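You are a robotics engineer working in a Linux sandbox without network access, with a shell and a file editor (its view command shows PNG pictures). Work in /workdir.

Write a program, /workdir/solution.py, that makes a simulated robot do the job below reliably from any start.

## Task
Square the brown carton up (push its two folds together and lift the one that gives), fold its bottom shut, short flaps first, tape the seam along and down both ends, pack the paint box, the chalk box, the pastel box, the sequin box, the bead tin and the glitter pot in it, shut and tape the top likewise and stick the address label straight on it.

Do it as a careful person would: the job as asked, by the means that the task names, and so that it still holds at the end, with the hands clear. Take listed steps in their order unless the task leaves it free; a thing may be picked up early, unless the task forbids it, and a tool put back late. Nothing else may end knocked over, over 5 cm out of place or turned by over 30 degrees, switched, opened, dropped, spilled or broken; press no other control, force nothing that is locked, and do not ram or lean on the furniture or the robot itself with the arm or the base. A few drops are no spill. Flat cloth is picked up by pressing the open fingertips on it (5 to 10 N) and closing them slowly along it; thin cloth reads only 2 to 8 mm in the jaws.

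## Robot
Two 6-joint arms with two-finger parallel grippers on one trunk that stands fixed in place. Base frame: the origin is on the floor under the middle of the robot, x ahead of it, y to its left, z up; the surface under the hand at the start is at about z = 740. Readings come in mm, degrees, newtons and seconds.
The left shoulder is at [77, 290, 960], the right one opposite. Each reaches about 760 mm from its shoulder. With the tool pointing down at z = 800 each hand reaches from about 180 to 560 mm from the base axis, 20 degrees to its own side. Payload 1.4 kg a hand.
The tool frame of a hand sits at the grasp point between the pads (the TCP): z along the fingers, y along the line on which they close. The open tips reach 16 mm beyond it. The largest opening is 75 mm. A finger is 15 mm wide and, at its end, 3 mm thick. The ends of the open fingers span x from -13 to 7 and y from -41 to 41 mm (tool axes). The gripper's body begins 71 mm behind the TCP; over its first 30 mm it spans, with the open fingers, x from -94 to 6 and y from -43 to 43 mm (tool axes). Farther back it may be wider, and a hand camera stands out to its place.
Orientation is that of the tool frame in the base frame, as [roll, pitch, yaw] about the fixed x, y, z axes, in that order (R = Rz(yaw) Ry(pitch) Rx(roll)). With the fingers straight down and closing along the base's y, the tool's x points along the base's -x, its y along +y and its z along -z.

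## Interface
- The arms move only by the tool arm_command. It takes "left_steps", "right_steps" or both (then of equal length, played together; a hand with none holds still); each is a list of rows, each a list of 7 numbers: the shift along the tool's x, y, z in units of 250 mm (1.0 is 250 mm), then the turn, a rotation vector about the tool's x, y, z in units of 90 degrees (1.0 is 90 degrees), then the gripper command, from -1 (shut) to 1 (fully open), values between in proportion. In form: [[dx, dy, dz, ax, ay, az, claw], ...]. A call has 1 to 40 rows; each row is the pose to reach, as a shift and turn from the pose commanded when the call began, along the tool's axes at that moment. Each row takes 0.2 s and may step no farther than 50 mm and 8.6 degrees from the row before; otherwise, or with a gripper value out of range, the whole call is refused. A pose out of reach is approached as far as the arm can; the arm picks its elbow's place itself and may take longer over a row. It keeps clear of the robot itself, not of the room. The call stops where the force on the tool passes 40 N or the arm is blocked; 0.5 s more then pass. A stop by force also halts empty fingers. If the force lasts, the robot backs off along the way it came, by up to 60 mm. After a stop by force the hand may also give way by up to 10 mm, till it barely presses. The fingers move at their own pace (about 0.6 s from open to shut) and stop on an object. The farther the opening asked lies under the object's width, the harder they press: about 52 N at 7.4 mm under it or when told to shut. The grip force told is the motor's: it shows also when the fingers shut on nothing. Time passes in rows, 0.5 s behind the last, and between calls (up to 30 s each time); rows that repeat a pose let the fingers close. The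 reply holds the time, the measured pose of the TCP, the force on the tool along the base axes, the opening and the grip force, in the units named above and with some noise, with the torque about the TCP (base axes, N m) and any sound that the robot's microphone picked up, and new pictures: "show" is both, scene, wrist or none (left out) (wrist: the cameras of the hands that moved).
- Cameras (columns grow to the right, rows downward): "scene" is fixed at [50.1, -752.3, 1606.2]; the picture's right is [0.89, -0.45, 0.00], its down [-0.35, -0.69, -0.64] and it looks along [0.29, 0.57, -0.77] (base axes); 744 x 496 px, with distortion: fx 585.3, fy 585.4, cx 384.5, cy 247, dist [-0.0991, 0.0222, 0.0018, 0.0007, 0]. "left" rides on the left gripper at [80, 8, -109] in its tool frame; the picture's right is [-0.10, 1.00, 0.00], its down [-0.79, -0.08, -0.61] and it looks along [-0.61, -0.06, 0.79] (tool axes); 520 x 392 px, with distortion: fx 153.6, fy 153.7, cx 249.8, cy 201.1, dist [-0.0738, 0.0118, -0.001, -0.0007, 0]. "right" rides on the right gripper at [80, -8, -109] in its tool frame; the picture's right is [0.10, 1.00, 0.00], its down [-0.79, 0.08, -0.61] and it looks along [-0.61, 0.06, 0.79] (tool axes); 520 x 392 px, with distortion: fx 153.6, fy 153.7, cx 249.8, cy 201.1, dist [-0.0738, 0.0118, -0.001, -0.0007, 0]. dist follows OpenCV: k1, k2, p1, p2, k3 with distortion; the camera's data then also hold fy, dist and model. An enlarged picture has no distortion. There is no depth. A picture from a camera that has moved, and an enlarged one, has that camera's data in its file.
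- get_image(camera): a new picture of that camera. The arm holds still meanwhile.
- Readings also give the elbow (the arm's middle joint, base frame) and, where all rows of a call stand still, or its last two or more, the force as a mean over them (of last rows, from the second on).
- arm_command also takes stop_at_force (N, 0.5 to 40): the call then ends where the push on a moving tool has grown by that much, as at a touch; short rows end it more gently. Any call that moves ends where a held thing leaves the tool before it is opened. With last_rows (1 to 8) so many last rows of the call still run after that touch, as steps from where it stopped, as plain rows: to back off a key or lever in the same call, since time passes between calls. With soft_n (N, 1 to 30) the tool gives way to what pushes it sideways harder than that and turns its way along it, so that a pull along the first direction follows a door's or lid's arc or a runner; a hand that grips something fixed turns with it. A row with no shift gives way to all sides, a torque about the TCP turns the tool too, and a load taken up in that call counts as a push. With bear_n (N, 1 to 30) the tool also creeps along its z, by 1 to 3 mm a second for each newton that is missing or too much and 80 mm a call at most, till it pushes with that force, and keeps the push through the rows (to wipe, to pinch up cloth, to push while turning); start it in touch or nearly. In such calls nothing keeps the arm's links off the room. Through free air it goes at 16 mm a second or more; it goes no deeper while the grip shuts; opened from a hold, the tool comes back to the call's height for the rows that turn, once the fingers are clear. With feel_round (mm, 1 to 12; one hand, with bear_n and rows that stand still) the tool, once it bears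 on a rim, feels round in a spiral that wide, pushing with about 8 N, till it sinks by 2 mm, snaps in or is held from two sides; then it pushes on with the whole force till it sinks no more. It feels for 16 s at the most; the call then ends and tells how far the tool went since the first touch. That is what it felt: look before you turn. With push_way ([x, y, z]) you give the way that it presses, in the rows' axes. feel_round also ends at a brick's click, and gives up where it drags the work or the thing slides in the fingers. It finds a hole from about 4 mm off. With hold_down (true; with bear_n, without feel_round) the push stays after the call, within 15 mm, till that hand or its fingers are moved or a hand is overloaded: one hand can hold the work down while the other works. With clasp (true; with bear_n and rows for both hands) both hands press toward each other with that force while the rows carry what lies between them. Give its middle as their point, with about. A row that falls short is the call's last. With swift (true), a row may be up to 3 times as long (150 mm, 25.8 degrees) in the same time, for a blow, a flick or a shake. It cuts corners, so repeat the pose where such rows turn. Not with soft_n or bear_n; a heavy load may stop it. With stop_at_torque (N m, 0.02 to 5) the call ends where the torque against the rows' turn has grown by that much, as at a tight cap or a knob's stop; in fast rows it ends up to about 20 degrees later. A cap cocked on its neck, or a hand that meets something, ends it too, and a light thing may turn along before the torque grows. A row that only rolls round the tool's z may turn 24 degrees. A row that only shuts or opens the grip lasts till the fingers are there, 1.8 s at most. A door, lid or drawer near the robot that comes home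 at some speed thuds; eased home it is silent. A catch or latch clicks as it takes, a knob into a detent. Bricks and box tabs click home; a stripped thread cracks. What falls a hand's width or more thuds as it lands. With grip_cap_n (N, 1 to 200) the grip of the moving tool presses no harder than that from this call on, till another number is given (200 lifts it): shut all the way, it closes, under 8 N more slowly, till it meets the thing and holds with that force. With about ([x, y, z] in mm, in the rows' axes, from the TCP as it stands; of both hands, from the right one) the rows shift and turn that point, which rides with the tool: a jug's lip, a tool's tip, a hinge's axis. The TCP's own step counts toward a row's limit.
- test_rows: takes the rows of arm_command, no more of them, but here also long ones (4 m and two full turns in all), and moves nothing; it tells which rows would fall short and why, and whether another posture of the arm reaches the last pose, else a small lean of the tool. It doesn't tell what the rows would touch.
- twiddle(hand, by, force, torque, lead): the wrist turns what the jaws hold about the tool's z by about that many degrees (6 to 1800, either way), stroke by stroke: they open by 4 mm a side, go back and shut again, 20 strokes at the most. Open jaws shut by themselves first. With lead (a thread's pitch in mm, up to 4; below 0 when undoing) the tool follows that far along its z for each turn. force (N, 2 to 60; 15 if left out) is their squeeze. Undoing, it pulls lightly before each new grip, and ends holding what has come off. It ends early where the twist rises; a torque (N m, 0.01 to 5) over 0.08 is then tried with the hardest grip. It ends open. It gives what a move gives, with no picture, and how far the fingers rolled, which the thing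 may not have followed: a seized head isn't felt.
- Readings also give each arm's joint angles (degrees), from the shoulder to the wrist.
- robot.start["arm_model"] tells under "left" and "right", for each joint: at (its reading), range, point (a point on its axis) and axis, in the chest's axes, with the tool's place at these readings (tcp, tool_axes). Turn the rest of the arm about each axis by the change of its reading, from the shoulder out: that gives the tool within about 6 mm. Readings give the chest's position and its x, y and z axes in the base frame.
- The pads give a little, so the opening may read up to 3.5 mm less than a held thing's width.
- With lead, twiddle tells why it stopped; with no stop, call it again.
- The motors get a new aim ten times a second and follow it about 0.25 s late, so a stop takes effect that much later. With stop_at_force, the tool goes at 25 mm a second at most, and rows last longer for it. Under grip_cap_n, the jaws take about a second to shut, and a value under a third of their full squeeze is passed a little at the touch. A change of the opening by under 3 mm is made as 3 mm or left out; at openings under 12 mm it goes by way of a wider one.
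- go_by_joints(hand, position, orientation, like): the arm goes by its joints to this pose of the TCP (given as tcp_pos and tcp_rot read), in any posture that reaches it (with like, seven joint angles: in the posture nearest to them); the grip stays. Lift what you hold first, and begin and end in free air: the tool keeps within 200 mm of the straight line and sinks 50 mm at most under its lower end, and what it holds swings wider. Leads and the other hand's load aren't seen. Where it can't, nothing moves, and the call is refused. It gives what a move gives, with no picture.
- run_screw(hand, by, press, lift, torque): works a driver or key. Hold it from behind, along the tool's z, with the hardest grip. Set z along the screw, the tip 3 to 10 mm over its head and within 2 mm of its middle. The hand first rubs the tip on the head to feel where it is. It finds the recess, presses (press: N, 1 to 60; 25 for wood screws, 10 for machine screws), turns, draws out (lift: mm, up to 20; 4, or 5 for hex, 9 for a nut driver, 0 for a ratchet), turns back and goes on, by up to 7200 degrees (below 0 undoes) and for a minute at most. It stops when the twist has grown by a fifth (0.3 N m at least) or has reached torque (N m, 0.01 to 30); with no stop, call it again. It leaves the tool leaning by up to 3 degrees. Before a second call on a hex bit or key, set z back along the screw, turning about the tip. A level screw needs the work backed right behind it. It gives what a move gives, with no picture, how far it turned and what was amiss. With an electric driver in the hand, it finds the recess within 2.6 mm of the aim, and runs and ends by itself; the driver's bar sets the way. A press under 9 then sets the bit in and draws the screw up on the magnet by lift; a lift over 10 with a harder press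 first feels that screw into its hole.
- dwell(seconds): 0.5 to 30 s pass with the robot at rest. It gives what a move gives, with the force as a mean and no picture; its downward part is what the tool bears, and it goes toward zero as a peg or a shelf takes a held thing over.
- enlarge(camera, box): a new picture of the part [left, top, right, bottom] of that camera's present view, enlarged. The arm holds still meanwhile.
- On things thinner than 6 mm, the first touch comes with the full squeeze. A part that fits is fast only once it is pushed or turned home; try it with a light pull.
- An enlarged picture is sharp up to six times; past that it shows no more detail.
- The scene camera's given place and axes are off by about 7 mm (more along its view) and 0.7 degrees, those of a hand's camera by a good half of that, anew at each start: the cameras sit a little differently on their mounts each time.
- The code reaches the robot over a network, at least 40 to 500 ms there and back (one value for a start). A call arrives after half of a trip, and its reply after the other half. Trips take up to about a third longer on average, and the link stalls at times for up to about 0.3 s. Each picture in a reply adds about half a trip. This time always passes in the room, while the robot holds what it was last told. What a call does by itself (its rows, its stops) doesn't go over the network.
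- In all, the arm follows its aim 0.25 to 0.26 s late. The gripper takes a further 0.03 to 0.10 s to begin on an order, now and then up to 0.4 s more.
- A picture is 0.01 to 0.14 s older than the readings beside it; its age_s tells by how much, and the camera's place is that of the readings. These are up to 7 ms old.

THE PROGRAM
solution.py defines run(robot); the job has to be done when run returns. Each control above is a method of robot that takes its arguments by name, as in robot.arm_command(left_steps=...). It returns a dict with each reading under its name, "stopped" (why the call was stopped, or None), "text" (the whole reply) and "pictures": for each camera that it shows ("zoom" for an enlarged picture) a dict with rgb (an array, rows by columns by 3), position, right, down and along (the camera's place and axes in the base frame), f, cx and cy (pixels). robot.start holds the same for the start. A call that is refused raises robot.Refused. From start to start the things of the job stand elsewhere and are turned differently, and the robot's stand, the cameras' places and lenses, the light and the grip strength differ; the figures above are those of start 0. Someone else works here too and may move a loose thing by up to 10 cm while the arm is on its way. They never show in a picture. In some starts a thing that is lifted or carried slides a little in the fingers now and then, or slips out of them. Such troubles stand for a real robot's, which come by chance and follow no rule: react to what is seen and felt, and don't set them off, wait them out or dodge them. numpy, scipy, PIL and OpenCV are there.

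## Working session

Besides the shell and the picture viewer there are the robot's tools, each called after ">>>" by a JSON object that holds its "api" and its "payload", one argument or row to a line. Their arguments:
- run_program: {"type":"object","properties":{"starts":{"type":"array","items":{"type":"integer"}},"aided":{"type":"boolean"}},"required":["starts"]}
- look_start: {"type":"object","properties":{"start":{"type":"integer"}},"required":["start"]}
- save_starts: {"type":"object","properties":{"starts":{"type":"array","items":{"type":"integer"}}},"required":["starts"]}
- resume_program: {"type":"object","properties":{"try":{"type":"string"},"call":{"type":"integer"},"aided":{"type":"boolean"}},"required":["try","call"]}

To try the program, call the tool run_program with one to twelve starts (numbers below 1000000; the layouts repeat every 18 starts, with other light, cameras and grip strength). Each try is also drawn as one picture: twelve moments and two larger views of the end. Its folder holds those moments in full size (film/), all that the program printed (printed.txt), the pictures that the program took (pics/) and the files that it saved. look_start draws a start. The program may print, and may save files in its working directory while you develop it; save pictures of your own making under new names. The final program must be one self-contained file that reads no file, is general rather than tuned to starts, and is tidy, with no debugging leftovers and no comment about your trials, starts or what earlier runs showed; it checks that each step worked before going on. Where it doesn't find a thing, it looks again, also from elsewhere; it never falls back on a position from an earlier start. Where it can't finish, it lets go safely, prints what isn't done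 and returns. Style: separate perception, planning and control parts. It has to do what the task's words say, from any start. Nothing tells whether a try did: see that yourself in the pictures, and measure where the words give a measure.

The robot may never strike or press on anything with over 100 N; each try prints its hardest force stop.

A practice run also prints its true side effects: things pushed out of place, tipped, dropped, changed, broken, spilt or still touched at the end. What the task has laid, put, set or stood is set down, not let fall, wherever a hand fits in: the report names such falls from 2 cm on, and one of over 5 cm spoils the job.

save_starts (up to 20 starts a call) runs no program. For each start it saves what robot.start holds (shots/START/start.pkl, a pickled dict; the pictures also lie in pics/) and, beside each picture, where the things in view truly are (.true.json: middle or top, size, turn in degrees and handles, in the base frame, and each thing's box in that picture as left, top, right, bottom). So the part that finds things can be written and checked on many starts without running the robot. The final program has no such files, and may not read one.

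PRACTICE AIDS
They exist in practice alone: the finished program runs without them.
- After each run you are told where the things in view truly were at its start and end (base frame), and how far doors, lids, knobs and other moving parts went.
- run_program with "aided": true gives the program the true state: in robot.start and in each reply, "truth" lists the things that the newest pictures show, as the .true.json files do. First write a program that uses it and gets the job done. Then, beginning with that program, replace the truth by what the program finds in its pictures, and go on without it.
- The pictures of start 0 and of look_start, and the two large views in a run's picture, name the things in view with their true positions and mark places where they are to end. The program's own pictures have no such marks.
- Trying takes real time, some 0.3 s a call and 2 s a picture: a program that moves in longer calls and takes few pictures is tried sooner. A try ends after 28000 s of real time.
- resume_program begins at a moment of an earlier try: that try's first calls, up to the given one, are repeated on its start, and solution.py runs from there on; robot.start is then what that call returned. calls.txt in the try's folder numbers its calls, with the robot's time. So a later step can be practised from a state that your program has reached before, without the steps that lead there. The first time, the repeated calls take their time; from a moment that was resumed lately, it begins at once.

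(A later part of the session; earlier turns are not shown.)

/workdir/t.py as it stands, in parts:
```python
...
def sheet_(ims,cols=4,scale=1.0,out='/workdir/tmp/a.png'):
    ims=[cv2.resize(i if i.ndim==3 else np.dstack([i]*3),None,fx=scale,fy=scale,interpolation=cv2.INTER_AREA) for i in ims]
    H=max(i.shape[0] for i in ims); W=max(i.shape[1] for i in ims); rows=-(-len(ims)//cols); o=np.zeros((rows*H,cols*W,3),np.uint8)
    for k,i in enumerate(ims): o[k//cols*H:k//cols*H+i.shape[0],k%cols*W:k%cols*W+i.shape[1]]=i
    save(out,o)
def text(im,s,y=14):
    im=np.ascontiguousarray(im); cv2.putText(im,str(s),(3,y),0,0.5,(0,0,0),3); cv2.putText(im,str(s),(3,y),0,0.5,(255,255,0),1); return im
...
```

>>> {"api": "run_program", "payload": {
  "starts": [98,103,104,106,97,92,96,101,102,95,107,100],
  "aided": true
}}

```text
start 98: the program ran to its end; ended at 1874 s after 787 calls; force stops 0; side effects: none; picture: runs/094_start98/film.png
truly, at the start (base frame, mm): brown carton middle [483.0, 58.0, 742.0], turned -79.0 degrees; paint box middle [500.0, 355.0, 754.0], turned 68.0 degrees; brown carton inside top [440.0, 49.0, 828.0], turned -79.0 degrees; chalk box middle [375.0, 247.0, 751.0], turned 169.0 degrees; pastel box middle [398.0, 373.0, 750.0], turned -131.0 degrees; sequin box middle [677.0, 294.0, 752.0], turned -21.0 degrees; bead tin middle [630.0, 412.0, 752.0], turned -94.0 degrees; glitter pot middle [584.0, 270.0, 756.0], turned 101.0 degrees; address label middle [723.0, -356.0, 815.0], turned -96.0 degrees; brown carton front bottom flap middle [391.0, 40.0, 742.0], turned to 0.0 degrees (shut 90.0, open 0.0); brown carton left bottom flap middle [388.0, 75.0, 749.0], turned to 0.0 degrees (shut 90.0, open 0.0); brown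 carton back bottom flap middle [423.0, -127.0, 752.0], turned to 0.0 degrees (shut 90.0, open 0.0); brown carton right bottom flap middle [434.0, -161.0, 745.0], turned to -0.0 degrees (shut 90.0, open 0.0); brown carton left wall middle [477.0, 92.0, 749.0], turned to 2.0 degrees (shut 90.0, open 0.0); brown carton back wall middle [515.0, -109.0, 752.0], turned to 178.0 degrees (shut 90.0, open 0.0); brown carton left top flap middle [565.0, 109.0, 749.0], turned to 0.0 degrees (shut 90.0, open 0.0)
truly, at the end (base frame, mm): brown carton middle [507.0, -71.0, 792.0], turned -112.0 degrees; paint box middle [454.0, -57.0, 761.0], turned -115.0 degrees; brown carton inside top [427.0, -38.0, 748.0], turned -112.0 degrees; chalk box middle [390.0, -27.0, 758.0], turned -115.0 degrees; pastel box middle [390.0, -30.0, 779.0], turned -115.0 degrees; sequin box middle [455.0, -59.0, 787.0], turned 68.0 degrees; glitter pot middle [392.0, -31.0, 805.0], turned 60.0 degrees; address label middle [459.0, -58.0, 845.0], turned -22.0 degrees; brown carton right top flap middle [395.0, -113.0, 838.0], turned to 91.7 degrees (shut 90.0, open 0.0); brown carton right wall middle [379.0, -153.0, 792.0], turned to 88.0 degrees (shut 90.0, open 0.0); red tape gun middle [493.0, -343.0, 769.0], turned 22.0 degrees; wooden gift tray middle [400.0, 630.0, 755.0], turned -90.0 degrees; brown carton back top flap middle [384.0, -27.0, 843.0], turned to 89.9 degrees (shut 90.0, open 0.0); brown carton front top flap middle [467.0, -55.0, 843.0], turned to 90.3 degrees (shut 90.0, open 0.0)
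truly, parts that move: brown carton front bottom flap turns from 90 (shut) to 0 (open) degrees: 0 at the start, -0.3 to 90.3 on the way, 90 at the end; brown carton left bottom flap turns from 90 (shut) to 0 (open) degrees: 0 at the start, 0 to 145.4 on the way, 89.7 at the end; brown carton back bottom flap turns from 90 (shut) to 0 (open) degrees: 0 at the start, 0 to 90.3 on the way, 90 at the end; brown carton right bottom flap turns from 90 (shut) to 0 (open) degrees: -0 at the start, -0 to 146.6 on the way, 89.7 at the end; brown carton left wall turns from 90 (shut) to 0 (open) degrees: 2 at the start, 2 to 106 on the way, 88 at the end; brown carton back wall turns from 90 (shut) to 0 (open) degrees: 178 at the start, 45 to 178 on the way, 92 at the end; brown carton left top flap turns from 90 (shut) to 0 (open) degrees: 0 at the start, 0 to 142.5 on the way, 90 at the end; brown carton right wall turns from 90 (shut) to 0 (open) degrees: 2 at the start, 2 to 135 on the way, 88 at the end
Trying to square the carton up: a move was stopped: stopped in row 2 (right hand): the arm was blocked (hand on something outside); the commanded pose is now the measured one

start 103: the program ran to its end; ended at 1990 s after 877 calls; force stops 0; side effects: none; picture: runs/094_start103/film.png
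truly, at the start (base frame, mm): brown carton middle [297.0, -35.0, 742.0], turned -83.0 degrees; paint box middle [571.0, 250.0, 754.0], turned 89.0 degrees; brown carton inside top [253.0, -40.0, 828.0], turned -83.0 degrees; chalk box middle [205.0, 190.0, 751.0], turned -68.0 degrees; pastel box middle [222.0, 298.0, 750.0], turned 24.0 degrees; sequin box middle [498.0, 208.0, 752.0], turned -177.0 degrees; bead tin middle [422.0, 286.0, 752.0], turned 13.0 degrees; glitter pot middle [413.0, 191.0, 756.0], turned -7.0 degrees; address label middle [602.0, -433.0, 815.0], turned -56.0 degrees; brown carton left wall middle [293.0, 0.0, 749.0], turned to 2.0 degrees (shut 90.0, open 0.0); brown carton front top flap middle [390.0, -24.0, 742.0], turned to 0.0 degrees (shut 90.0, open 0.0); brown carton left top flap middle [382.0, 11.0, 749.0], turned to 0.0 degrees (shut 90.0, open 0.0); brown carton back wall middle [317.0, -203.0, 752.0], turned to 178.0 degrees (shut 90.0, open 0.0); brown carton front bottom flap middle [204.0, -46.0, 742.0], turned to 0.0 degrees (shut 90.0, open 0.0); brown carton back top flap middle [411.0, -192.0, 752.0], turned to 0.0 degrees (shut 90.0, open 0.0); brown carton left bottom flap middle [204.0, -11.0, 749.0], turned to 0.0 degrees (shut 90.0, open 0.0)
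truly, at the end (base frame, mm): brown carton middle [465.0, -92.0, 792.0], turned -112.0 degrees; paint box middle [412.0, -82.0, 761.0], turned -113.0 degrees; brown carton inside top [385.0, -60.0, 748.0], turned -112.0 degrees; chalk box middle [347.0, -53.0, 758.0], turned -112.0 degrees; pastel box middle [349.0, -53.0, 779.0], turned 68.0 degrees; sequin box middle [416.0, -79.0, 787.0], turned 68.0 degrees; bead tin middle [413.0, -81.0, 811.0], turned 148.0 degrees; glitter pot middle [354.0, -50.0, 805.0], turned 66.0 degrees; address label middle [418.0, -79.0, 845.0], turned -21.0 degrees; red tape gun middle [341.0, -441.0, 769.0], turned 12.0 degrees; brown carton right top flap middle [353.0, -136.0, 839.0], turned to 90.0 degrees (shut 90.0, open 0.0); brown carton right wall middle [338.0, -176.0, 792.0], turned to 87.7 degrees (shut 90.0, open 0.0); wooden gift tray middle [249.0, 530.0, 755.0], turned -90.0 degrees; brown carton front top flap middle [425.0, -76.0, 843.0], turned to 90.3 degrees (shut 90.0, open 0.0); brown carton back top flap middle [342.0, -50.0, 843.0], turned to 89.9 degrees (shut 90.0, open 0.0)
truly, parts that move: brown carton left wall turns from 90 (shut) to 0 (open) degrees: 2 at the start, 2 to 107.1 on the way, 87.7 at the end; brown carton front top flap turns from 90 (shut) to 0 (open) degrees: 0 at the start, -1.1 to 90.3 on the way, 90.3 at the end; brown carton left top flap turns from 90 (shut) to 0 (open) degrees: 0 at the start, 0 to 145.1 on the way, 90 at the end; brown carton back wall turns from 90 (shut) to 0 (open) degrees: 178 at the start, 45 to 178 on the way, 92.3 at the end; brown carton front bottom flap turns from 90 (shut) to 0 (open) degrees: 0 at the start, -4.2 to 90.3 on the way, 90 at the end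; brown carton back top flap turns from 90 (shut) to 0 (open) degrees: 0 at the start, -0.7 to 90.3 on the way, 89.9 at the end; brown carton left bottom flap turns from 90 (shut) to 0 (open) degrees: 0 at the start, 0 to 144.3 on the way, 89.7 at the end; brown carton back bottom flap turns from 90 (shut) to 0 (open) degrees: 0 at the start, -4.6 to 90.3 on the way, 90 at the end
Trying to pack the pastel box: the left hand does not hold what it should

start 104: the program ran to its end; ended at 1733 s after 766 calls; force stops 0; side effects: none; picture: runs/094_start104/film.png
truly, at the start (base frame, mm): brown carton middle [348.0, -80.0, 742.0], turned -90.0 degrees; paint box middle [408.0, 126.0, 754.0], turned 124.0 degrees; brown carton inside top [303.0, -80.0, 828.0], turned -90.0 degrees; chalk box middle [222.0, 117.0, 751.0], turned -20.0 degrees; pastel box middle [289.0, 243.0, 750.0], turned -47.0 degrees; sequin box middle [556.0, 249.0, 752.0], turned -107.0 degrees; bead tin middle [531.0, 148.0, 752.0], turned 17.0 degrees; glitter pot middle [480.0, 271.0, 756.0], turned -25.0 degrees; address label middle [603.0, -510.0, 815.0], turned -90.0 degrees; brown carton left wall middle [348.0, -45.0, 749.0], turned to 2.0 degrees (shut 90.0, open 0.0); brown carton left bottom flap middle [258.0, -45.0, 749.0], turned to 0.0 degrees (shut 90.0, open 0.0); brown carton front bottom flap middle [254.0, -80.0, 742.0], turned to 0.0 degrees (shut 90.0, open 0.0); wooden gift tray middle [249.0, 480.0, 755.0], turned -90.0 degrees; needle case middle [351.0, 658.0, 763.0], turned 90.0 degrees; round tape measure middle [294.0, 658.0, 752.0], turned 90.0 degrees; brown carton left top flap middle [438.0, -45.0, 749.0], turned to 0.0 degrees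 (shut 90.0, open 0.0)
truly, at the end (base frame, mm): brown carton middle [475.0, -94.0, 792.0], turned -114.0 degrees; paint box middle [426.0, -74.0, 761.0], turned 64.0 degrees; brown carton inside top [396.0, -58.0, 748.0], turned -114.0 degrees; chalk box middle [359.0, -44.0, 758.0], turned 63.0 degrees; pastel box middle [361.0, -45.0, 779.0], turned 61.0 degrees; sequin box middle [425.0, -74.0, 787.0], turned -114.0 degrees; bead tin middle [422.0, -73.0, 811.0], turned 32.0 degrees; glitter pot middle [361.0, -47.0, 805.0], turned -53.0 degrees; address label middle [429.0, -76.0, 845.0], turned -24.0 degrees; red tape gun middle [345.0, -505.0, 769.0], turned 10.0 degrees; wooden gift tray middle [249.0, 480.0, 755.0], turned -90.0 degrees; brown carton right top flap middle [362.0, -131.0, 839.0], turned to 90.0 degrees (shut 90.0, open 0.0); brown carton right wall middle [345.0, -171.0, 792.0], turned to 88.8 degrees (shut 90.0, open 0.0); brown carton front top flap middle [436.0, -76.0, 843.0], turned to 90.3 degrees (shut 90.0, open 0.0); needle case middle [351.0, 658.0, 763.0], turned 90.0 degrees; brown carton back top flap middle [355.0, -44.0, 843.0], turned to 89.9 degrees (shut 90.0, open 0.0)
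truly, parts that move: brown carton left wall turns from 90 (shut) to 0 (open) degrees: 2 at the start, 2 to 106.2 on the way, 88.8 at the end; brown carton left bottom flap turns from 90 (shut) to 0 (open) degrees: 0 at the start, 0 to 144.8 on the way, 89.7 at the end; brown carton front bottom flap turns from 90 (shut) to 0 (open) degrees: 0 at the start, 0 to 90.3 on the way, 90 at the end; brown carton left top flap turns from 90 (shut) to 0 (open) degrees: 0 at the start, 0 to 146.9 on the way, 90 at the end; brown carton front top flap turns from 90 (shut) to 0 (open) degrees: 0 at the start, -1.3 to 90.3 on the way, 90.3 at the end; brown carton back wall turns from 90 (shut) to 0 (open) degrees: 178 at the start, 45 to 178 on the way, 91.2 at the end; brown carton back bottom flap turns from 90 (shut) to 0 (open) degrees: 0 at the start, -0.4 to 90.3 on the way, 90 at the end; brown carton back top flap turns from 90 (shut) to 0 (open) degrees: 0 at the start, 0 to 90.3 on the way, 89.9 at the end

start 106: the program ran to its end; ended at 1754 s after 804 calls; force stops 0; side effects: none; picture: runs/094_start106/film.png
truly, at the start (base frame, mm): brown carton middle [397.0, 12.0, 742.0], turned -98.0 degrees; paint box middle [418.0, 191.0, 754.0], turned -6.0 degrees; brown carton inside top [352.0, 18.0, 828.0], turned -98.0 degrees; chalk box middle [450.0, 357.0, 751.0], turned 171.0 degrees; pastel box middle [329.0, 294.0, 750.0], turned -166.0 degrees; sequin box middle [528.0, 240.0, 752.0], turned -170.0 degrees; bead tin middle [557.0, 329.0, 752.0], turned 28.0 degrees; glitter pot middle [644.0, 314.0, 756.0], turned -148.0 degrees; address label middle [730.0, -405.0, 815.0], turned -105.0 degrees; brown carton front bottom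 flap middle [304.0, 24.0, 742.0], turned to 0.0 degrees (shut 90.0, open 0.0); brown carton back bottom flap middle [281.0, -144.0, 752.0], turned to 0.0 degrees (shut 90.0, open 0.0); brown carton left bottom flap middle [312.0, 59.0, 749.0], turned to 0.0 degrees (shut 90.0, open 0.0); brown carton back wall middle [374.0, -157.0, 752.0], turned to 178.0 degrees (shut 90.0, open 0.0); brown carton left wall middle [401.0, 47.0, 749.0], turned to 2.0 degrees (shut 90.0, open 0.0); brown carton left top flap middle [490.0, 35.0, 749.0], turned to 0.0 degrees (shut 90.0, open 0.0); brown carton front top flap middle [490.0, -1.0, 742.0], turned to 0.0 degrees (shut 90.0, open 0.0)
truly, at the end (base frame, mm): brown carton middle [498.0, -90.0, 792.0], turned -113.0 degrees; paint box middle [446.0, -74.0, 761.0], turned -116.0 degrees; brown carton inside top [418.0, -55.0, 748.0], turned -113.0 degrees; chalk box middle [383.0, -44.0, 758.0], turned -116.0 degrees; pastel box middle [381.0, -43.0, 779.0], turned -117.0 degrees; sequin box middle [446.0, -72.0, 787.0], turned 65.0 degrees; bead tin middle [445.0, -74.0, 811.0], turned 177.0 degrees; glitter pot middle [383.0, -44.0, 805.0], turned 75.0 degrees; address label middle [451.0, -74.0, 845.0], turned -24.0 degrees; brown carton right top flap middle [386.0, -128.0, 839.0], turned to 90.0 degrees (shut 90.0, open 0.0); brown carton right wall middle [369.0, -168.0, 792.0], turned to 89.1 degrees (shut 90.0, open 0.0); red tape gun middle [494.0, -400.0, 769.0], turned -4.0 degrees; wooden gift tray middle [349.0, 580.0, 755.0], turned -90.0 degrees; brown carton front top flap middle [458.0, -73.0, 843.0], turned to 90.2 degrees (shut 90.0, open 0.0); brown carton back top flap middle [377.0, -40.0, 843.0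], turned to 89.9 degrees (shut 90.0, open 0.0)
truly, parts that move: brown carton front bottom flap turns from 90 (shut) to 0 (open) degrees: 0 at the start, -0.2 to 90.3 on the way, 90 at the end; brown carton back bottom flap turns from 90 (shut) to 0 (open) degrees: 0 at the start, 0 to 90.3 on the way, 90 at the end; brown carton left bottom flap turns from 90 (shut) to 0 (open) degrees: 0 at the start, 0 to 147 on the way, 89.7 at the end; brown carton back wall turns from 90 (shut) to 0 (open) degrees: 178 at the start, 45 to 178 on the way, 90.9 at the end; brown carton left wall turns from 90 (shut) to 0 (open) degrees: 2 at the start, 2 to 106 on the way, 89.1 at the end; brown carton left top flap turns from 90 (shut) to 0 (open) degrees: 0 at the start, 0 to 141.7 on the way, 90 at the end; brown carton front top flap turns from 90 (shut) to 0 (open) degrees: 0 at the start, -1.5 to 90.3 on the way, 90.2 at the end; brown carton back top flap turns from 90 (shut) to 0 (open) degrees: 0 at the start, 0 to 90.3 on the way, 89.9 at the end
Trying to stick the label on: a move was stopped: stopped in row 18 (right hand): the arm was blocked; the commanded pose is now the measured one

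start 97: the program ran to its end; ended at 2083 s after 786 calls; force stops 0; side effects: none; picture: runs/094_start97/film.png
truly, at the start (base frame, mm): brown carton middle [470.0, -42.0, 742.0], turned -87.0 degrees; paint box middle [556.0, 174.0, 754.0], turned -70.0 degrees; brown carton inside top [425.0, -45.0, 828.0], turned -87.0 degrees; chalk box middle [367.0, 170.0, 751.0], turned -1.0 degrees; pastel box middle [470.0, 276.0, 750.0], turned 9.0 degrees; sequin box middle [727.0, 240.0, 752.0], turned -93.0 degrees; bead tin middle [591.0, 286.0, 752.0], turned -29.0 degrees; glitter pot middle [358.0, 301.0, 756.0], turned -168.0 degrees; address label middle [749.0, -414.0, 815.0], turned -75.0 degrees; brown carton front bottom flap middle [376.0, -47.0, 742.0], turned to 0.0 degrees (shut 90.0, open 0.0); brown carton left bottom flap middle [378.0, -12.0, 749.0], turned to 0.0 degrees (shut 90.0, open 0.0); brown carton back bottom flap middle [385.0, -217.0, 752.0], turned to 0.0 degrees (shut 90.0, open 0.0); brown carton right bottom flap middle [391.0, -252.0, 745.0], turned to -0.0 degrees (shut 90.0, open 0.0); brown carton left wall middle [468.0, -7.0, 749.0], turned to 2.0 degrees (shut 90.0, open 0.0); brown carton back wall middle [479.0, -212.0, 752.0], turned to 178.0 degrees (shut 90.0, open 0.0); brown carton right wall middle [480.0, -247.0, 745.0], turned to 2.0 degrees (shut 90.0, open 0.0)
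truly, at the end (base frame, mm): brown carton middle [505.0, -94.0, 792.0], turned -113.0 degrees; paint box middle [451.0, -78.0, 761.0], turned -114.0 degrees; brown carton inside top [425.0, -60.0, 748.0], turned -113.0 degrees; chalk box middle [386.0, -50.0, 758.0], turned 65.0 degrees; pastel box middle [389.0, -48.0, 779.0], turned 64.0 degrees; glitter pot middle [389.0, -48.0, 805.0], turned -3.0 degrees; address label middle [459.0, -79.0, 845.0], turned -22.0 degrees; brown carton right top flap middle [393.0, -134.0, 839.0], turned to 90.0 degrees (shut 90.0, open 0.0); brown carton right wall middle [377.0, -174.0, 792.0], turned to 88.8 degrees (shut 90.0, open 0.0); wooden gift tray middle [400.0, 530.0, 755.0], turned -90.0 degrees; red tape gun middle [518.0, -397.0, 769.0], turned 10.0 degrees; brown carton back top flap middle [383.0, -47.0, 843.0], turned to 89.8 degrees (shut 90.0, open 0.0); brown carton front top flap middle [465.0, -77.0, 843.0], turned to 90.3 degrees (shut 90.0, open 0.0)
truly, parts that move: brown carton front bottom flap turns from 90 (shut) to 0 (open) degrees: 0 at the start, -1.2 to 90.3 on the way, 90 at the end; brown carton left bottom flap turns from 90 (shut) to 0 (open) degrees: 0 at the start, 0 to 146.9 on the way, 89.7 at the end; brown carton back bottom flap turns from 90 (shut) to 0 (open) degrees: 0 at the start, -1.2 to 90.3 on the way, 90 at the end; brown carton right bottom flap turns from 90 (shut) to 0 (open) degrees: -0 at the start, -0 to 146.4 on the way, 89.7 at the end; brown carton left wall turns from 90 (shut) to 0 (open) degrees: 2 at the start, 2 to 106 on the way, 88.8 at the end; brown carton back wall turns from 90 (shut) to 0 (open) degrees: 178 at the start, 45 to 178 on the way, 91.2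 at the end; brown carton right wall turns from 90 (shut) to 0 (open) degrees: 2 at the start, 2 to 135 on the way, 88.8 at the end; brown carton back top flap turns from 90 (shut) to 0 (open) degrees: 0 at the start, -0.3 to 90.3 on the way, 89.8 at the end
Trying to pack the chalk box: the left hand does not hold what it should

start 92: the program ran to its end; ended at 1692 s after 755 calls; force stops 0; side effects: none; picture: runs/094_start92/film.png
truly, at the start (base frame, mm): brown carton middle [382.0, -3.0, 742.0], turned -107.0 degrees; paint box middle [491.0, 204.0, 754.0], turned 76.0 degrees; brown carton inside top [339.0, 10.0, 828.0], turned -107.0 degrees; chalk box middle [339.0, 202.0, 751.0], turned -43.0 degrees; pastel box middle [363.0, 325.0, 750.0], turned -98.0 degrees; sequin box middle [547.0, 358.0, 752.0], turned -8.0 degrees; bead tin middle [655.0, 336.0, 752.0], turned -130.0 degrees; glitter pot middle [263.0, 344.0, 756.0], turned 101.0 degrees; address label middle [668.0, -367.0, 815.0], turned -80.0 degrees; brown carton front bottom flap middle [292.0, 24.0, 742.0], turned to 0.0 degrees (shut 90.0, open 0.0); brown carton back bottom flap middle [243.0, -139.0, 752.0], turned to 0.0 degrees (shut 90.0, open 0.0); brown carton left bottom flap middle [306.0, 57.0, 749.0], turned to 0.0 degrees (shut 90.0, open 0.0); brown carton back wall middle [333.0, -166.0, 752.0], turned to 178.0 degrees (shut 90.0, open 0.0); brown carton left wall middle [392.0, 31.0, 749.0], turned to 2.0 degrees (shut 90.0, open 0.0); brown carton right bottom flap middle [237.0, -174.0, 745.0], turned to -0.0 degrees (shut 90.0, open 0.0); brown carton right wall middle [323.0, -200.0, 745.0], turned to 2.0 degrees (shut 90.0, open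 0.0)
truly, at the end (base frame, mm): brown carton middle [505.0, -83.0, 792.0], turned -113.0 degrees; paint box middle [452.0, -72.0, 761.0], turned -115.0 degrees; brown carton inside top [425.0, -49.0, 748.0], turned -113.0 degrees; chalk box middle [391.0, -39.0, 758.0], turned 64.0 degrees; pastel box middle [392.0, -40.0, 779.0], turned -114.0 degrees; sequin box middle [457.0, -68.0, 787.0], turned -114.0 degrees; bead tin middle [453.0, -65.0, 811.0], turned -53.0 degrees; glitter pot middle [393.0, -39.0, 805.0], turned 81.0 degrees; address label middle [459.0, -67.0, 845.0], turned -23.0 degrees; red tape gun middle [443.0, -419.0, 769.0], turned 3.0 degrees; brown carton right top flap middle [392.0, -122.0, 839.0], turned to 90.0 degrees (shut 90.0, open 0.0); brown carton right wall middle [376.0, -162.0, 792.0], turned to 88.8 degrees (shut 90.0, open 0.0); wooden gift tray middle [299.0, 580.0, 755.0], turned -90.0 degrees; brown carton back top flap middle [384.0, -34.0, 843.0], turned to 89.9 degrees (shut 90.0, open 0.0); brown carton front top flap middle [465.0, -66.0, 843.0], turned to 90.3 degrees (shut 90.0, open 0.0)
truly, parts that move: brown carton front bottom flap turns from 90 (shut) to 0 (open) degrees: 0 at the start, -4 to 90.3 on the way, 90 at the end; brown carton back bottom flap turns from 90 (shut) to 0 (open) degrees: 0 at the start, -3.9 to 90.3 on the way, 90 at the end; brown carton left bottom flap turns from 90 (shut) to 0 (open) degrees: 0 at the start, 0 to 147.4 on the way, 89.7 at the end; brown carton back wall turns from 90 (shut) to 0 (open) degrees: 178 at the start, 45 to 178 on the way, 91.2 at the end; brown carton left wall turns from 90 (shut) to 0 (open) degrees: 2 at the start, 2 to 107.3 on the way, 88.8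 at the end; brown carton right bottom flap turns from 90 (shut) to 0 (open) degrees: -0 at the start, -0 to 144.7 on the way, 89.7 at the end; brown carton right wall turns from 90 (shut) to 0 (open) degrees: 2 at the start, 2 to 135 on the way, 88.8 at the end; brown carton back top flap turns from 90 (shut) to 0 (open) degrees: 0 at the start, 0 to 90.3 on the way, 89.9 at the end
Trying to pack the sequin box: the left hand does not hold what it should

start 96: the program ran to its end; ended at 1814 s after 783 calls; force stops 0; side effects: none; picture: runs/094_start96/film.png
truly, at the start (base frame, mm): brown carton middle [317.0, 112.0, 742.0], turned -75.0 degrees; paint box middle [396.0, 354.0, 754.0], turned -171.0 degrees; brown carton inside top [274.0, 100.0, 828.0], turned -75.0 degrees; chalk box middle [263.0, 326.0, 751.0], turned 122.0 degrees; pastel box middle [283.0, 449.0, 750.0], turned -75.0 degrees; sequin box middle [511.0, 255.0, 752.0], turned 106.0 degrees; bead tin middle [515.0, 368.0, 752.0], turned 46.0 degrees; glitter pot middle [539.0, 454.0, 756.0], turned -83.0 degrees; address label middle [684.0, -284.0, 815.0], turned -91.0 degrees; brown carton back bottom flap middle [270.0, -77.0, 752.0], turned to 0.0 degrees (shut 90.0, open 0.0); brown carton front bottom flap middle [227.0, 87.0, 742.0], turned to 0.0 degrees (shut 90.0, open 0.0); brown carton back wall middle [361.0, -52.0, 752.0], turned to 178.0 degrees (shut 90.0, open 0.0); brown carton left bottom flap middle [221.0, 122.0, 749.0], turned to 0.0 degrees (shut 90.0, open 0.0); wooden gift tray middle [300.0, 680.0, 755.0], turned -90.0 degrees; brown carton left wall middle [308.0, 146.0, 749.0], turned to 2.0 degrees (shut 90.0, open 0.0); brown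 carton back top flap middle [452.0, -28.0, 752.0], turned to 0.0 degrees (shut 90.0, open 0.0)
truly, at the end (base frame, mm): brown carton middle [506.0, -19.0, 792.0], turned -114.0 degrees; paint box middle [451.0, -7.0, 761.0], turned 66.0 degrees; brown carton inside top [426.0, 15.0, 748.0], turned -114.0 degrees; chalk box middle [390.0, 23.0, 758.0], turned -116.0 degrees; pastel box middle [390.0, 24.0, 779.0], turned -115.0 degrees; sequin box middle [456.0, -8.0, 787.0], turned -114.0 degrees; glitter pot middle [390.0, 25.0, 805.0], turned 58.0 degrees; address label middle [457.0, -6.0, 845.0], turned -22.0 degrees; red tape gun middle [404.0, -290.0, 769.0], turned 22.0 degrees; brown carton right wall middle [376.0, -99.0, 792.0], turned to 88.0 degrees (shut 90.0, open 0.0); brown carton left top flap middle [457.0, 85.0, 839.0], turned to 90.0 degrees (shut 90.0, open 0.0); brown carton right top flap middle [392.0, -59.0, 839.0], turned to 90.0 degrees (shut 90.0, open 0.0); brown carton left wall middle [473.0, 125.0, 792.0], turned to 88.0 degrees (shut 90.0, open 0.0); brown carton back top flap middle [384.0, 28.0, 843.0], turned to 89.9 degrees (shut 90.0, open 0.0); wooden gift tray middle [300.0, 680.0, 755.0], turned -90.0 degrees; brown carton back wall middle [344.0, 45.0, 792.0], turned to 92.0 degrees (shut 90.0, open 0.0)
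truly, parts that move: brown carton back bottom flap turns from 90 (shut) to 0 (open) degrees: 0 at the start, 0 to 90.3 on the way, 90 at the end; brown carton front bottom flap turns from 90 (shut) to 0 (open) degrees: 0 at the start, -0.4 to 90.3 on the way, 90 at the end; brown carton back wall turns from 90 (shut) to 0 (open) degrees: 178 at the start, 45 to 178 on the way, 92 at the end; brown carton left bottom flap turns from 90 (shut) to 0 (open) degrees: 0 at the start, 0 to 145.1 on the way, 89.7 at the end; brown carton left wall turns from 90 (shut) to 0 (open) degrees: 2 at the start, 2 to 106 on the way, 88 at the end; brown carton back top flap turns from 90 (shut) to 0 (open) degrees: 0 at the start, 0 to 90.3 on the way, 89.9 at the end; brown carton front top flap turns from 90 (shut) to 0 (open) degrees: 0 at the start, -2 to 90.3 on the way, 90.2 at the end; brown carton left top flap turns from 90 (shut) to 0 (open) degrees: 0 at the start, 0 to 142.5 on the way, 90 at the end
Trying to pack the paint box: the left hand does not hold what it should

start 101: the program ran to its end; ended at 1901 s after 742 calls; force stops 0; side effects: none; picture: runs/094_start101/film.png
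truly, at the start (base frame, mm): brown carton middle [350.0, 25.0, 742.0], turned -88.0 degrees; paint box middle [390.0, 239.0, 754.0], turned -169.0 degrees; brown carton inside top [306.0, 24.0, 828.0], turned -88.0 degrees; chalk box middle [229.0, 241.0, 751.0], turned 13.0 degrees; pastel box middle [320.0, 364.0, 750.0], turned 74.0 degrees; sequin box middle [483.0, 455.0, 752.0], turned 138.0 degrees; bead tin middle [483.0, 326.0, 752.0], turned 76.0 degrees; glitter pot middle [541.0, 254.0, 756.0], turned 174.0 degrees; address label middle [603.0, -360.0, 815.0], turned -90.0 degrees; brown carton front bottom flap middle [256.0, 23.0, 742.0], turned to 0.0 degrees (shut 90.0, open 0.0); brown carton left bottom flap middle [259.0, 58.0, 749.0], turned to 0.0 degrees (shut 90.0, open 0.0); brown carton left wall middle [349.0, 60.0, 749.0], turned to 2.0 degrees (shut 90.0, open 0.0); brown carton back bottom flap middle [261.0, -147.0, 752.0], turned to 0.0 degrees (shut 90.0, open 0.0); brown carton back wall middle [355.0, -144.0, 752.0], turned to 178.0 degrees (shut 90.0, open 0.0); brown carton left top flap middle [439.0, 63.0, 749.0], turned to 0.0 degrees (shut 90.0, open 0.0); brown carton front top flap middle [444.0, 28.0, 742.0], turned to 0.0 degrees (shut 90.0, open 0.0)
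truly, at the end (base frame, mm): brown carton middle [485.0, -72.0, 792.0], turned -111.0 degrees; paint box middle [432.0, -62.0, 761.0], turned 67.0 degrees; brown carton inside top [404.0, -41.0, 748.0], turned -111.0 degrees; chalk box middle [368.0, -32.0, 758.0], turned 68.0 degrees; pastel box middle [368.0, -31.0, 779.0], turned 67.0 degrees; sequin box middle [433.0, -58.0, 787.0], turned 68.0 degrees; bead tin middle [433.0, -61.0, 811.0], turned -152.0 degrees; glitter pot middle [370.0, -32.0, 805.0], turned -166.0 degrees; address label middle [436.0, -58.0, 845.0], turned -21.0 degrees; red tape gun middle [345.0, -359.0, 769.0], turned 9.0 degrees; brown carton right top flap middle [374.0, -116.0, 839.0], turned to 90.0 degrees (shut 90.0, open 0.0); brown carton right wall middle [359.0, -157.0, 792.0], turned to 88.1 degrees (shut 90.0, open 0.0); wooden gift tray middle [249.0, 630.0, 755.0], turned -90.0 degrees; brown carton back top flap middle [362.0, -30.0, 843.0], turned to 89.9 degrees (shut 90.0, open 0.0); brown carton front top flap middle [445.0, -57.0, 843.0], turned to 90.3 degrees (shut 90.0, open 0.0)
truly, parts that move: brown carton front bottom flap turns from 90 (shut) to 0 (open) degrees: 0 at the start, -3.8 to 90.3 on the way, 90 at the end; brown carton left bottom flap turns from 90 (shut) to 0 (open) degrees: 0 at the start, 0 to 143.2 on the way, 89.7 at the end; brown carton left wall turns from 90 (shut) to 0 (open) degrees: 2 at the start, 2 to 102.4 on the way, 88.1 at the end; brown carton back bottom flap turns from 90 (shut) to 0 (open) degrees: 0 at the start, -4.3 to 90.3 on the way, 90 at the end; brown carton back wall turns from 90 (shut) to 0 (open) degrees: 178 at the start, 45 to 178 on the way, 91.9 at the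 end; brown carton left top flap turns from 90 (shut) to 0 (open) degrees: 0 at the start, 0 to 142.4 on the way, 90 at the end; brown carton front top flap turns from 90 (shut) to 0 (open) degrees: 0 at the start, -1.6 to 90.3 on the way, 90.3 at the end; brown carton back top flap turns from 90 (shut) to 0 (open) degrees: 0 at the start, 0 to 90.3 on the way, 89.9 at the end

start 102: the program ran to its end; ended at 1795 s after 800 calls; force stops 0; side effects: none; picture: runs/094_start102/film.png
truly, at the start (base frame, mm): brown carton middle [437.0, 77.0, 742.0], turned -101.0 degrees; paint box middle [503.0, 244.0, 754.0], turned 0.0 degrees; brown carton inside top [393.0, 85.0, 828.0], turned -101.0 degrees; chalk box middle [419.0, 392.0, 751.0], turned 24.0 degrees; pastel box middle [368.0, 496.0, 750.0], turned 21.0 degrees; sequin box middle [587.0, 509.0, 752.0], turned 92.0 degrees; bead tin middle [538.0, 368.0, 752.0], turned 152.0 degrees; glitter pot middle [631.0, 354.0, 756.0], turned -166.0 degrees; address label middle [728.0, -326.0, 815.0], turned -77.0 degrees; brown carton back bottom flap middle [314.0, -73.0, 752.0], turned to 0.0 degrees (shut 90.0, open 0.0); brown carton front bottom flap middle [345.0, 94.0, 742.0], turned to 0.0 degrees (shut 90.0, open 0.0); brown carton left bottom flap middle [355.0, 128.0, 749.0], turned to 0.0 degrees (shut 90.0, open 0.0); brown carton back wall middle [406.0, -90.0, 752.0], turned to 178.0 degrees (shut 90.0, open 0.0); wooden gift tray middle [350.0, 680.0, 755.0], turned -90.0 degrees; brown carton left wall middle [443.0, 112.0, 749.0], turned to 2.0 degrees (shut 90.0, open 0.0); brown carton back top flap middle [498.0, -107.0, 752.0], turned to 0.0 degrees (shut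 90.0, open 0.0)
truly, at the end (base frame, mm): brown carton middle [504.0, -55.0, 792.0], turned -113.0 degrees; paint box middle [454.0, -38.0, 761.0], turned -115.0 degrees; brown carton inside top [425.0, -21.0, 748.0], turned -113.0 degrees; chalk box middle [391.0, -10.0, 758.0], turned 65.0 degrees; pastel box middle [393.0, -8.0, 779.0], turned 66.0 degrees; sequin box middle [455.0, -38.0, 787.0], turned 66.0 degrees; address label middle [458.0, -39.0, 845.0], turned -24.0 degrees; red tape gun middle [445.0, -330.0, 769.0], turned 15.0 degrees; brown carton right wall middle [375.0, -135.0, 792.0], turned to 87.8 degrees (shut 90.0, open 0.0); brown carton right top flap middle [391.0, -95.0, 839.0], turned to 90.0 degrees (shut 90.0, open 0.0); wooden gift tray middle [350.0, 680.0, 755.0], turned -90.0 degrees; brown carton left top flap middle [456.0, 48.0, 839.0], turned to 90.0 degrees (shut 90.0, open 0.0)
truly, parts that move: brown carton back bottom flap turns from 90 (shut) to 0 (open) degrees: 0 at the start, 0 to 90.3 on the way, 90 at the end; brown carton front bottom flap turns from 90 (shut) to 0 (open) degrees: 0 at the start, 0 to 90.3 on the way, 90 at the end; brown carton left bottom flap turns from 90 (shut) to 0 (open) degrees: 0 at the start, 0 to 149.3 on the way, 89.7 at the end; brown carton back wall turns from 90 (shut) to 0 (open) degrees: 178 at the start, 45 to 178 on the way, 92.2 at the end; brown carton left wall turns from 90 (shut) to 0 (open) degrees: 2 at the start, 2 to 106.2 on the way, 87.8 at the end; brown carton back top flap turns from 90 (shut) to 0 (open) degrees: 0 at the start, 0 to 90.3 on the way, 89.9 at the end; brown carton front top flap turns from 90 (shut) to 0 (open) degrees: 0 at the start, -1.5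 to 90.3 on the way, 90.3 at the end; brown carton left top flap turns from 90 (shut) to 0 (open) degrees: 0 at the start, 0 to 145.9 on the way, 90 at the end
Trying to pack the paint box: the left hand does not hold what it should

start 95: the program ran to its end; ended at 1688 s after 769 calls; force stops 0; side effects: none; picture: runs/094_start95/film.png
truly, at the start (base frame, mm): brown carton middle [363.0, 83.0, 742.0], turned -77.0 degrees; paint box middle [436.0, 311.0, 754.0], turned -36.0 degrees; brown carton inside top [320.0, 72.0, 828.0], turned -77.0 degrees; chalk box middle [295.0, 313.0, 751.0], turned -25.0 degrees; pastel box middle [286.0, 460.0, 750.0], turned 119.0 degrees; sequin box middle [571.0, 346.0, 752.0], turned 66.0 degrees; bead tin middle [640.0, 448.0, 752.0], turned 24.0 degrees; glitter pot middle [396.0, 424.0, 756.0], turned 9.0 degrees; address label middle [650.0, -284.0, 815.0], turned -123.0 degrees; brown carton front bottom flap middle [272.0, 61.0, 742.0], turned to 0.0 degrees (shut 90.0, open 0.0); brown carton left bottom flap middle [268.0, 96.0, 749.0], turned to 0.0 degrees (shut 90.0, open 0.0); brown carton left wall middle [355.0, 117.0, 749.0], turned to 2.0 degrees (shut 90.0, open 0.0); brown carton back bottom flap middle [311.0, -104.0, 752.0], turned to 0.0 degrees (shut 90.0, open 0.0); brown carton back wall middle [402.0, -83.0, 752.0], turned to 178.0 degrees (shut 90.0, open 0.0); brown carton left top flap middle [443.0, 137.0, 749.0], turned to 0.0 degrees (shut 90.0, open 0.0); brown carton front top flap middle [455.0, 104.0, 742.0], turned to 0.0 degrees (shut 90.0, open 0.0)
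truly, at the end (base frame, mm): brown carton middle [502.0, -13.0, 792.0], turned -110.0 degrees; paint box middle [449.0, 3.0, 761.0], turned -112.0 degrees; brown carton inside top [420.0, 17.0, 748.0], turned -110.0 degrees; chalk box middle [383.0, 32.0, 758.0], turned 67.0 degrees; pastel box middle [382.0, 28.0, 779.0], turned 68.0 degrees; sequin box middle [449.0, 5.0, 787.0], turned 68.0 degrees; bead tin middle [449.0, 8.0, 811.0], turned 164.0 degrees; glitter pot middle [387.0, 28.0, 805.0], turned -56.0 degrees; address label middle [453.0, 1.0, 845.0], turned -20.0 degrees; red tape gun middle [396.0, -305.0, 769.0], turned -3.0 degrees; brown carton right wall middle [378.0, -99.0, 792.0], turned to 88.9 degrees (shut 90.0, open 0.0); brown carton right top flap middle [392.0, -58.0, 839.0], turned to 90.0 degrees (shut 90.0, open 0.0); brown carton left top flap middle [447.0, 89.0, 839.0], turned to 90.0 degrees (shut 90.0, open 0.0); brown carton left wall middle [461.0, 130.0, 792.0], turned to 88.9 degrees (shut 90.0, open 0.0); wooden gift tray middle [300.0, 680.0, 755.0], turned -90.0 degrees; brown carton back top flap middle [378.0, 29.0, 843.0], turned to 89.9 degrees (shut 90.0, open 0.0)
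truly, parts that move: brown carton front bottom flap turns from 90 (shut) to 0 (open) degrees: 0 at the start, -0.2 to 90.3 on the way, 90 at the end; brown carton left bottom flap turns from 90 (shut) to 0 (open) degrees: 0 at the start, 0 to 144.5 on the way, 89.7 at the end; brown carton left wall turns from 90 (shut) to 0 (open) degrees: 2 at the start, 2 to 104.5 on the way, 88.9 at the end; brown carton back bottom flap turns from 90 (shut) to 0 (open) degrees: 0 at the start, -0.2 to 90.3 on the way, 90 at the end; brown carton back wall turns from 90 (shut) to 0 (open) degrees: 178 at the start, 45 to 178 on the way, 91.1 at the end; brown carton left top flap turns from 90 (shut) to 0 (open) degrees: 0 at the start, 0 to 145.6 on the way, 90 at the end; brown carton front top flap turns from 90 (shut) to 0 (open) degrees: 0 at the start, -0.1 to 90.3 on the way, 90.3 at the end; brown carton back top flap turns from 90 (shut) to 0 (open) degrees: 0 at the start, -1.1 to 90.3 on the way, 89.9 at the end

start 107: the program ran to its end; ended at 1914 s after 828 calls; force stops 0; side effects: none; picture: runs/094_start107/film.png
truly, at the start (base frame, mm): brown carton middle [392.0, 101.0, 742.0], turned -71.0 degrees; paint box middle [492.0, 326.0, 754.0], turned -49.0 degrees; brown carton inside top [350.0, 86.0, 828.0], turned -71.0 degrees; chalk box middle [343.0, 329.0, 751.0], turned 4.0 degrees; pastel box middle [444.0, 476.0, 750.0], turned -137.0 degrees; sequin box middle [614.0, 420.0, 752.0], turned 68.0 degrees; bead tin middle [716.0, 414.0, 752.0], turned 134.0 degrees; glitter pot middle [330.0, 461.0, 756.0], turned 137.0 degrees; address label middle [691.0, -324.0, 815.0], turned -106.0 degrees; brown carton back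 bottom flap middle [360.0, -91.0, 752.0], turned to 0.0 degrees (shut 90.0, open 0.0); brown carton front bottom flap middle [304.0, 69.0, 742.0], turned to 0.0 degrees (shut 90.0, open 0.0); brown carton left bottom flap middle [296.0, 104.0, 749.0], turned to 0.0 degrees (shut 90.0, open 0.0); brown carton back wall middle [449.0, -60.0, 752.0], turned to 178.0 degrees (shut 90.0, open 0.0); brown carton left wall middle [380.0, 134.0, 749.0], turned to 2.0 degrees (shut 90.0, open 0.0); brown carton back top flap middle [537.0, -29.0, 752.0], turned to 0.0 degrees (shut 90.0, open 0.0); brown carton left top flap middle [465.0, 164.0, 749.0], turned to 0.0 degrees (shut 90.0, open 0.0)
truly, at the end (base frame, mm): brown carton middle [503.0, -59.0, 792.0], turned -114.0 degrees; paint box middle [453.0, -43.0, 761.0], turned -116.0 degrees; brown carton inside top [424.0, -23.0, 748.0], turned -114.0 degrees; chalk box middle [389.0, -16.0, 758.0], turned 64.0 degrees; pastel box middle [391.0, -14.0, 779.0], turned -117.0 degrees; sequin box middle [454.0, -43.0, 787.0], turned -115.0 degrees; glitter pot middle [392.0, -15.0, 805.0], turned 56.0 degrees; address label middle [455.0, -46.0, 845.0], turned -24.0 degrees; red tape gun middle [438.0, -284.0, 769.0], turned 19.0 degrees; brown carton right wall middle [373.0, -137.0, 792.0], turned to 87.9 degrees (shut 90.0, open 0.0); brown carton right top flap middle [389.0, -97.0, 839.0], turned to 90.0 degrees (shut 90.0, open 0.0); brown carton left top flap middle [457.0, 45.0, 839.0], turned to 90.0 degrees (shut 90.0, open 0.0); wooden gift tray middle [349.0, 680.0, 755.0], turned -90.0 degrees
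truly, parts that move: brown carton back bottom flap turns from 90 (shut) to 0 (open) degrees: 0 at the start, -3.2 to 90.3 on the way, 90 at the end; brown carton front bottom flap turns from 90 (shut) to 0 (open) degrees: 0 at the start, -3.2 to 90.3 on the way, 90 at the end; brown carton left bottom flap turns from 90 (shut) to 0 (open) degrees: 0 at the start, 0 to 144.4 on the way, 89.7 at the end; brown carton back wall turns from 90 (shut) to 0 (open) degrees: 178 at the start, 45 to 178 on the way, 92.1 at the end; brown carton left wall turns from 90 (shut) to 0 (open) degrees: 2 at the start, 2 to 106.2 on the way, 87.9 at the end; brown carton back top flap turns from 90 (shut) to 0 (open) degrees: 0 at the start, 0 to 90.3 on the way, 89.9 at the end; brown carton left top flap turns from 90 (shut) to 0 (open) degrees: 0 at the start, 0 to 143 on the way, 90 at the end; brown carton front top flap turns from 90 (shut) to 0 (open) degrees: 0 at the start, -2.1 to 90.3 on the way, 90.3 at the end
Trying to tape the bottom: a move was stopped: stopped in row 4 (right hand): the held thing left the tool; the commanded pose is now the measured one

start 100: the program ran to its end; ended at 1760 s after 786 calls; force stops 0; side effects: none; picture: runs/094_start100/film.png
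truly, at the start (base frame, mm): brown carton middle [398.0, 20.0, 742.0], turned -90.0 degrees; paint box middle [433.0, 220.0, 754.0], turned -3.0 degrees; brown carton inside top [353.0, 20.0, 828.0], turned -90.0 degrees; chalk box middle [358.0, 409.0, 751.0], turned 3.0 degrees; pastel box middle [310.0, 254.0, 750.0], turned 59.0 degrees; sequin box middle [439.0, 323.0, 752.0], turned -130.0 degrees; bead tin middle [565.0, 347.0, 752.0], turned 28.0 degrees; glitter pot middle [623.0, 232.0, 756.0], turned 4.0 degrees; address label middle [653.0, -410.0, 815.0], turned -90.0 degrees; brown carton front bottom flap middle [304.0, 20.0, 742.0], turned to 0.0 degrees (shut 90.0, open 0.0); brown carton left bottom flap middle [308.0, 55.0, 749.0], turned to 0.0 degrees (shut 90.0, open 0.0); brown carton back bottom flap middle [304.0, -150.0, 752.0], turned to 0.0 degrees (shut 90.0, open 0.0); brown carton left wall middle [398.0, 55.0, 749.0], turned to 2.0 degrees (shut 90.0, open 0.0); brown carton back wall middle [398.0, -150.0, 752.0], turned to 178.0 degrees (shut 90.0, open 0.0); brown carton front top flap middle [492.0, 20.0, 742.0], turned to 0.0 degrees (shut 90.0, open 0.0); brown carton left top flap middle [488.0, 55.0, 749.0], turned to 0.0 degrees (shut 90.0, open 0.0)
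truly, at the end (base frame, mm): brown carton middle [503.0, -72.0, 792.0], turned -113.0 degrees; paint box middle [451.0, -55.0, 761.0], turned -115.0 degrees; brown carton inside top [423.0, -38.0, 748.0], turned -113.0 degrees; chalk box middle [387.0, -26.0, 758.0], turned 65.0 degrees; pastel box middle [385.0, -32.0, 779.0], turned 66.0 degrees; sequin box middle [454.0, -55.0, 787.0], turned 67.0 degrees; bead tin middle [450.0, -53.0, 811.0], turned 156.0 degrees; glitter pot middle [386.0, -35.0, 805.0], turned -43.0 degrees; address label middle [454.0, -60.0, 845.0], turned -22.0 degrees; red tape gun middle [389.0, -411.0, 769.0], turned 10.0 degrees; brown carton right top flap middle [390.0, -114.0, 839.0], turned to 90.0 degrees (shut 90.0, open 0.0); brown carton right wall middle [375.0, -154.0, 792.0], turned to 87.7 degrees (shut 90.0, open 0.0); wooden gift tray middle [300.0, 580.0, 755.0], turned -90.0 degrees; brown carton back top flap middle [380.0, -28.0, 843.0], turned to 89.9 degrees (shut 90.0, open 0.0); brown carton front top flap middle [463.0, -55.0, 843.0], turned to 90.3 degrees (shut 90.0, open 0.0)
truly, parts that move: brown carton front bottom flap turns from 90 (shut) to 0 (open) degrees: 0 at the start, -1.6 to 90.3 on the way, 90 at the end; brown carton left bottom flap turns from 90 (shut) to 0 (open) degrees: 0 at the start, 0 to 145.8 on the way, 89.7 at the end; brown carton back bottom flap turns from 90 (shut) to 0 (open) degrees: 0 at the start, -1.5 to 90.3 on the way, 90 at the end; brown carton left wall turns from 90 (shut) to 0 (open) degrees: 2 at the start, 2 to 103.4 on the way, 87.7 at the end; brown carton back wall turns from 90 (shut) to 0 (open) degrees: 178 at the start, 45 to 178 on the way, 92.3 at the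 end; brown carton front top flap turns from 90 (shut) to 0 (open) degrees: 0 at the start, -0.9 to 90.3 on the way, 90.3 at the end; brown carton left top flap turns from 90 (shut) to 0 (open) degrees: 0 at the start, 0 to 144.3 on the way, 90 at the end; brown carton back top flap turns from 90 (shut) to 0 (open) degrees: 0 at the start, 0 to 90.3 on the way, 89.9 at the end
```

```bash
cd /workdir; for s in 103 97 92 96 102; do grep -v "fit" runs/094_start$s/dev.txt | sed 's/ F \[.*o / o/' | grep -B5 -A12 "TROUBLE.*does not hold" | grep "last look\|mv.* l \|SEE.*good\|TROUBLE" | cut -c1-80 | sed -n '1,6p' | tr -s ' ' | tr '\n' '|'; echo; grep -A30 "TROUBLE.*does not hold" runs/094_start$s/dev.txt | grep -m1 "SEE.*good";  grep -B14 "TROUBLE.*does not hold" runs/094_start$s/dev.txt | grep "SEE.*good"; done; cat > tmp/c1.py <<'E'
from t import *
ims=[]
for d in sorted(glob.glob('runs/094_*')):
    for f in sorted(glob.glob(d+'/snap*.png')): ims.append(text(cv2.imread(f)[:,:,::-1].copy(),d[14:],30))
sheet_(ims,6,0.3)
E
./py - < tmp/c1.py
```

```text
 mv 506 l [236. 303. 817.] err [-1. -1. 2.] 0d o68.4| last look [-3.3 1.2 0. ] 0.59 0.96 [-1.2 2. -0.6]| mv 508 l [221. 301. 748.] err [-0. 0. 2.] 0d o68.4| mv 509 l [221. 300. 746.] err [-1. -1. -0.] 0d o0.0| TROUBLE 510 Trouble('the left hand does not hold what it should') 6 ['attempt:| mv 511 l [231. 302. 813.] err [-2. -2. -2.] 0d o0.0|
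  SEE 520 good pastel box [244.  198.3   1.7] err [  3.  -12.7 -16.3]
  SEE 505 good pastel box [224.1 298.8  21.9] err [ 2.1  0.8 -2.1]
 mv 397 l [374. 170. 818.] err [ 2. -1. 1.] 1d o72.2| last look [ 1. -0. 0.] 0.66 0.97 [-2.3 1.7 0.6]| mv 399 l [373. 170. 751.] err [ 1. -1. 4.] 0d o72.2| mv 400 l [373. 171. 747.] err [ 1. -0. 1.] 0d o0.0| TROUBLE 401 Trouble('the left hand does not hold what it should') 6 ['attempt:| mv 402 l [372. 171. 814.] err [-1. 0. -3.] 0d o0.0|
  SEE 411 good chalk box [409.7 108.1   1.4] err [-3.3  5.1 -1.6]
  SEE 396 good chalk box [363.7 171.7  -1.3] err [-3.3  1.7 -0.3]
 mv 412 l [547. 356. 820.] err [ 1. -3. 3.] 0d o64.6| last look [ 1.5 -0.8 0. ] 0.75 0.96 [-0.8 0.5 0.4]| mv 414 l [552. 357. 749.] err [-0. -1. 2.] 0d o64.6| mv 415 l [552. 357. 747.] err [-1. -1. -0.] 0d o0.0| TROUBLE 416 Trouble('the left hand does not hold what it should') 6 ['attempt:| mv 417 l [554. 357. 822.] err [ 3. -0. 5.] 1d o0.0|
  SEE 426 good sequin box [499.8 322.8  -4. ] err [-1.2  0.8 -1. ]
  SEE 411 good sequin box [544.7 359.3 173.7] err [-2.3  1.3  1.7]
 mv 390 l [398. 357. 819.] err [-1. 0. 1.] 0d o64.6| last look [-0.2 0.2 0. ] 0.67 0.96 [-0.9 2.2 -1.2]| mv 392 l [411. 358. 752.] err [ 1. -1. 3.] 0d o64.6| mv 393 l [411. 357. 750.] err [ 1. -1. 2.] 0d o0.0| TROUBLE 394 Trouble('the left hand does not hold what it should') 6 ['attempt:| mv 395 l [409. 356. 817.] err [-2. -1. -3.] 0d o0.0|
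  SEE 404 good paint box [382.  276.7   0.6] err [-1.   3.7 -2.4]
  SEE 389 good paint box [395.3 356.    8.8] err [-0.7  2.  -0.2]
 mv 395 l [508. 245. 819.] err [2. 1. 1.] 1d o65.0| last look [-0.9 -1.6 0. ] 0.68 0.97 [-2.1 -1.9 -0.2]| mv 397 l [514. 242. 750.] err [-2. 0. 1.] 0d o65.0| mv 398 l [516. 243. 749.] err [0. 1. 1.] 0d o0.0| TROUBLE 399 Trouble('the left hand does not hold what it should') 6 ['attempt:| mv 400 l [514. 243. 815.] err [-2. 0. -5.] 1d o0.0|
  SEE 409 good paint box [434.3 248.7   0.5] err [-1.7 -0.3  0.5]
  SEE 394 good paint box [501.8 243.7  -0.2] err [-1.2 -0.3 -0.2]
```

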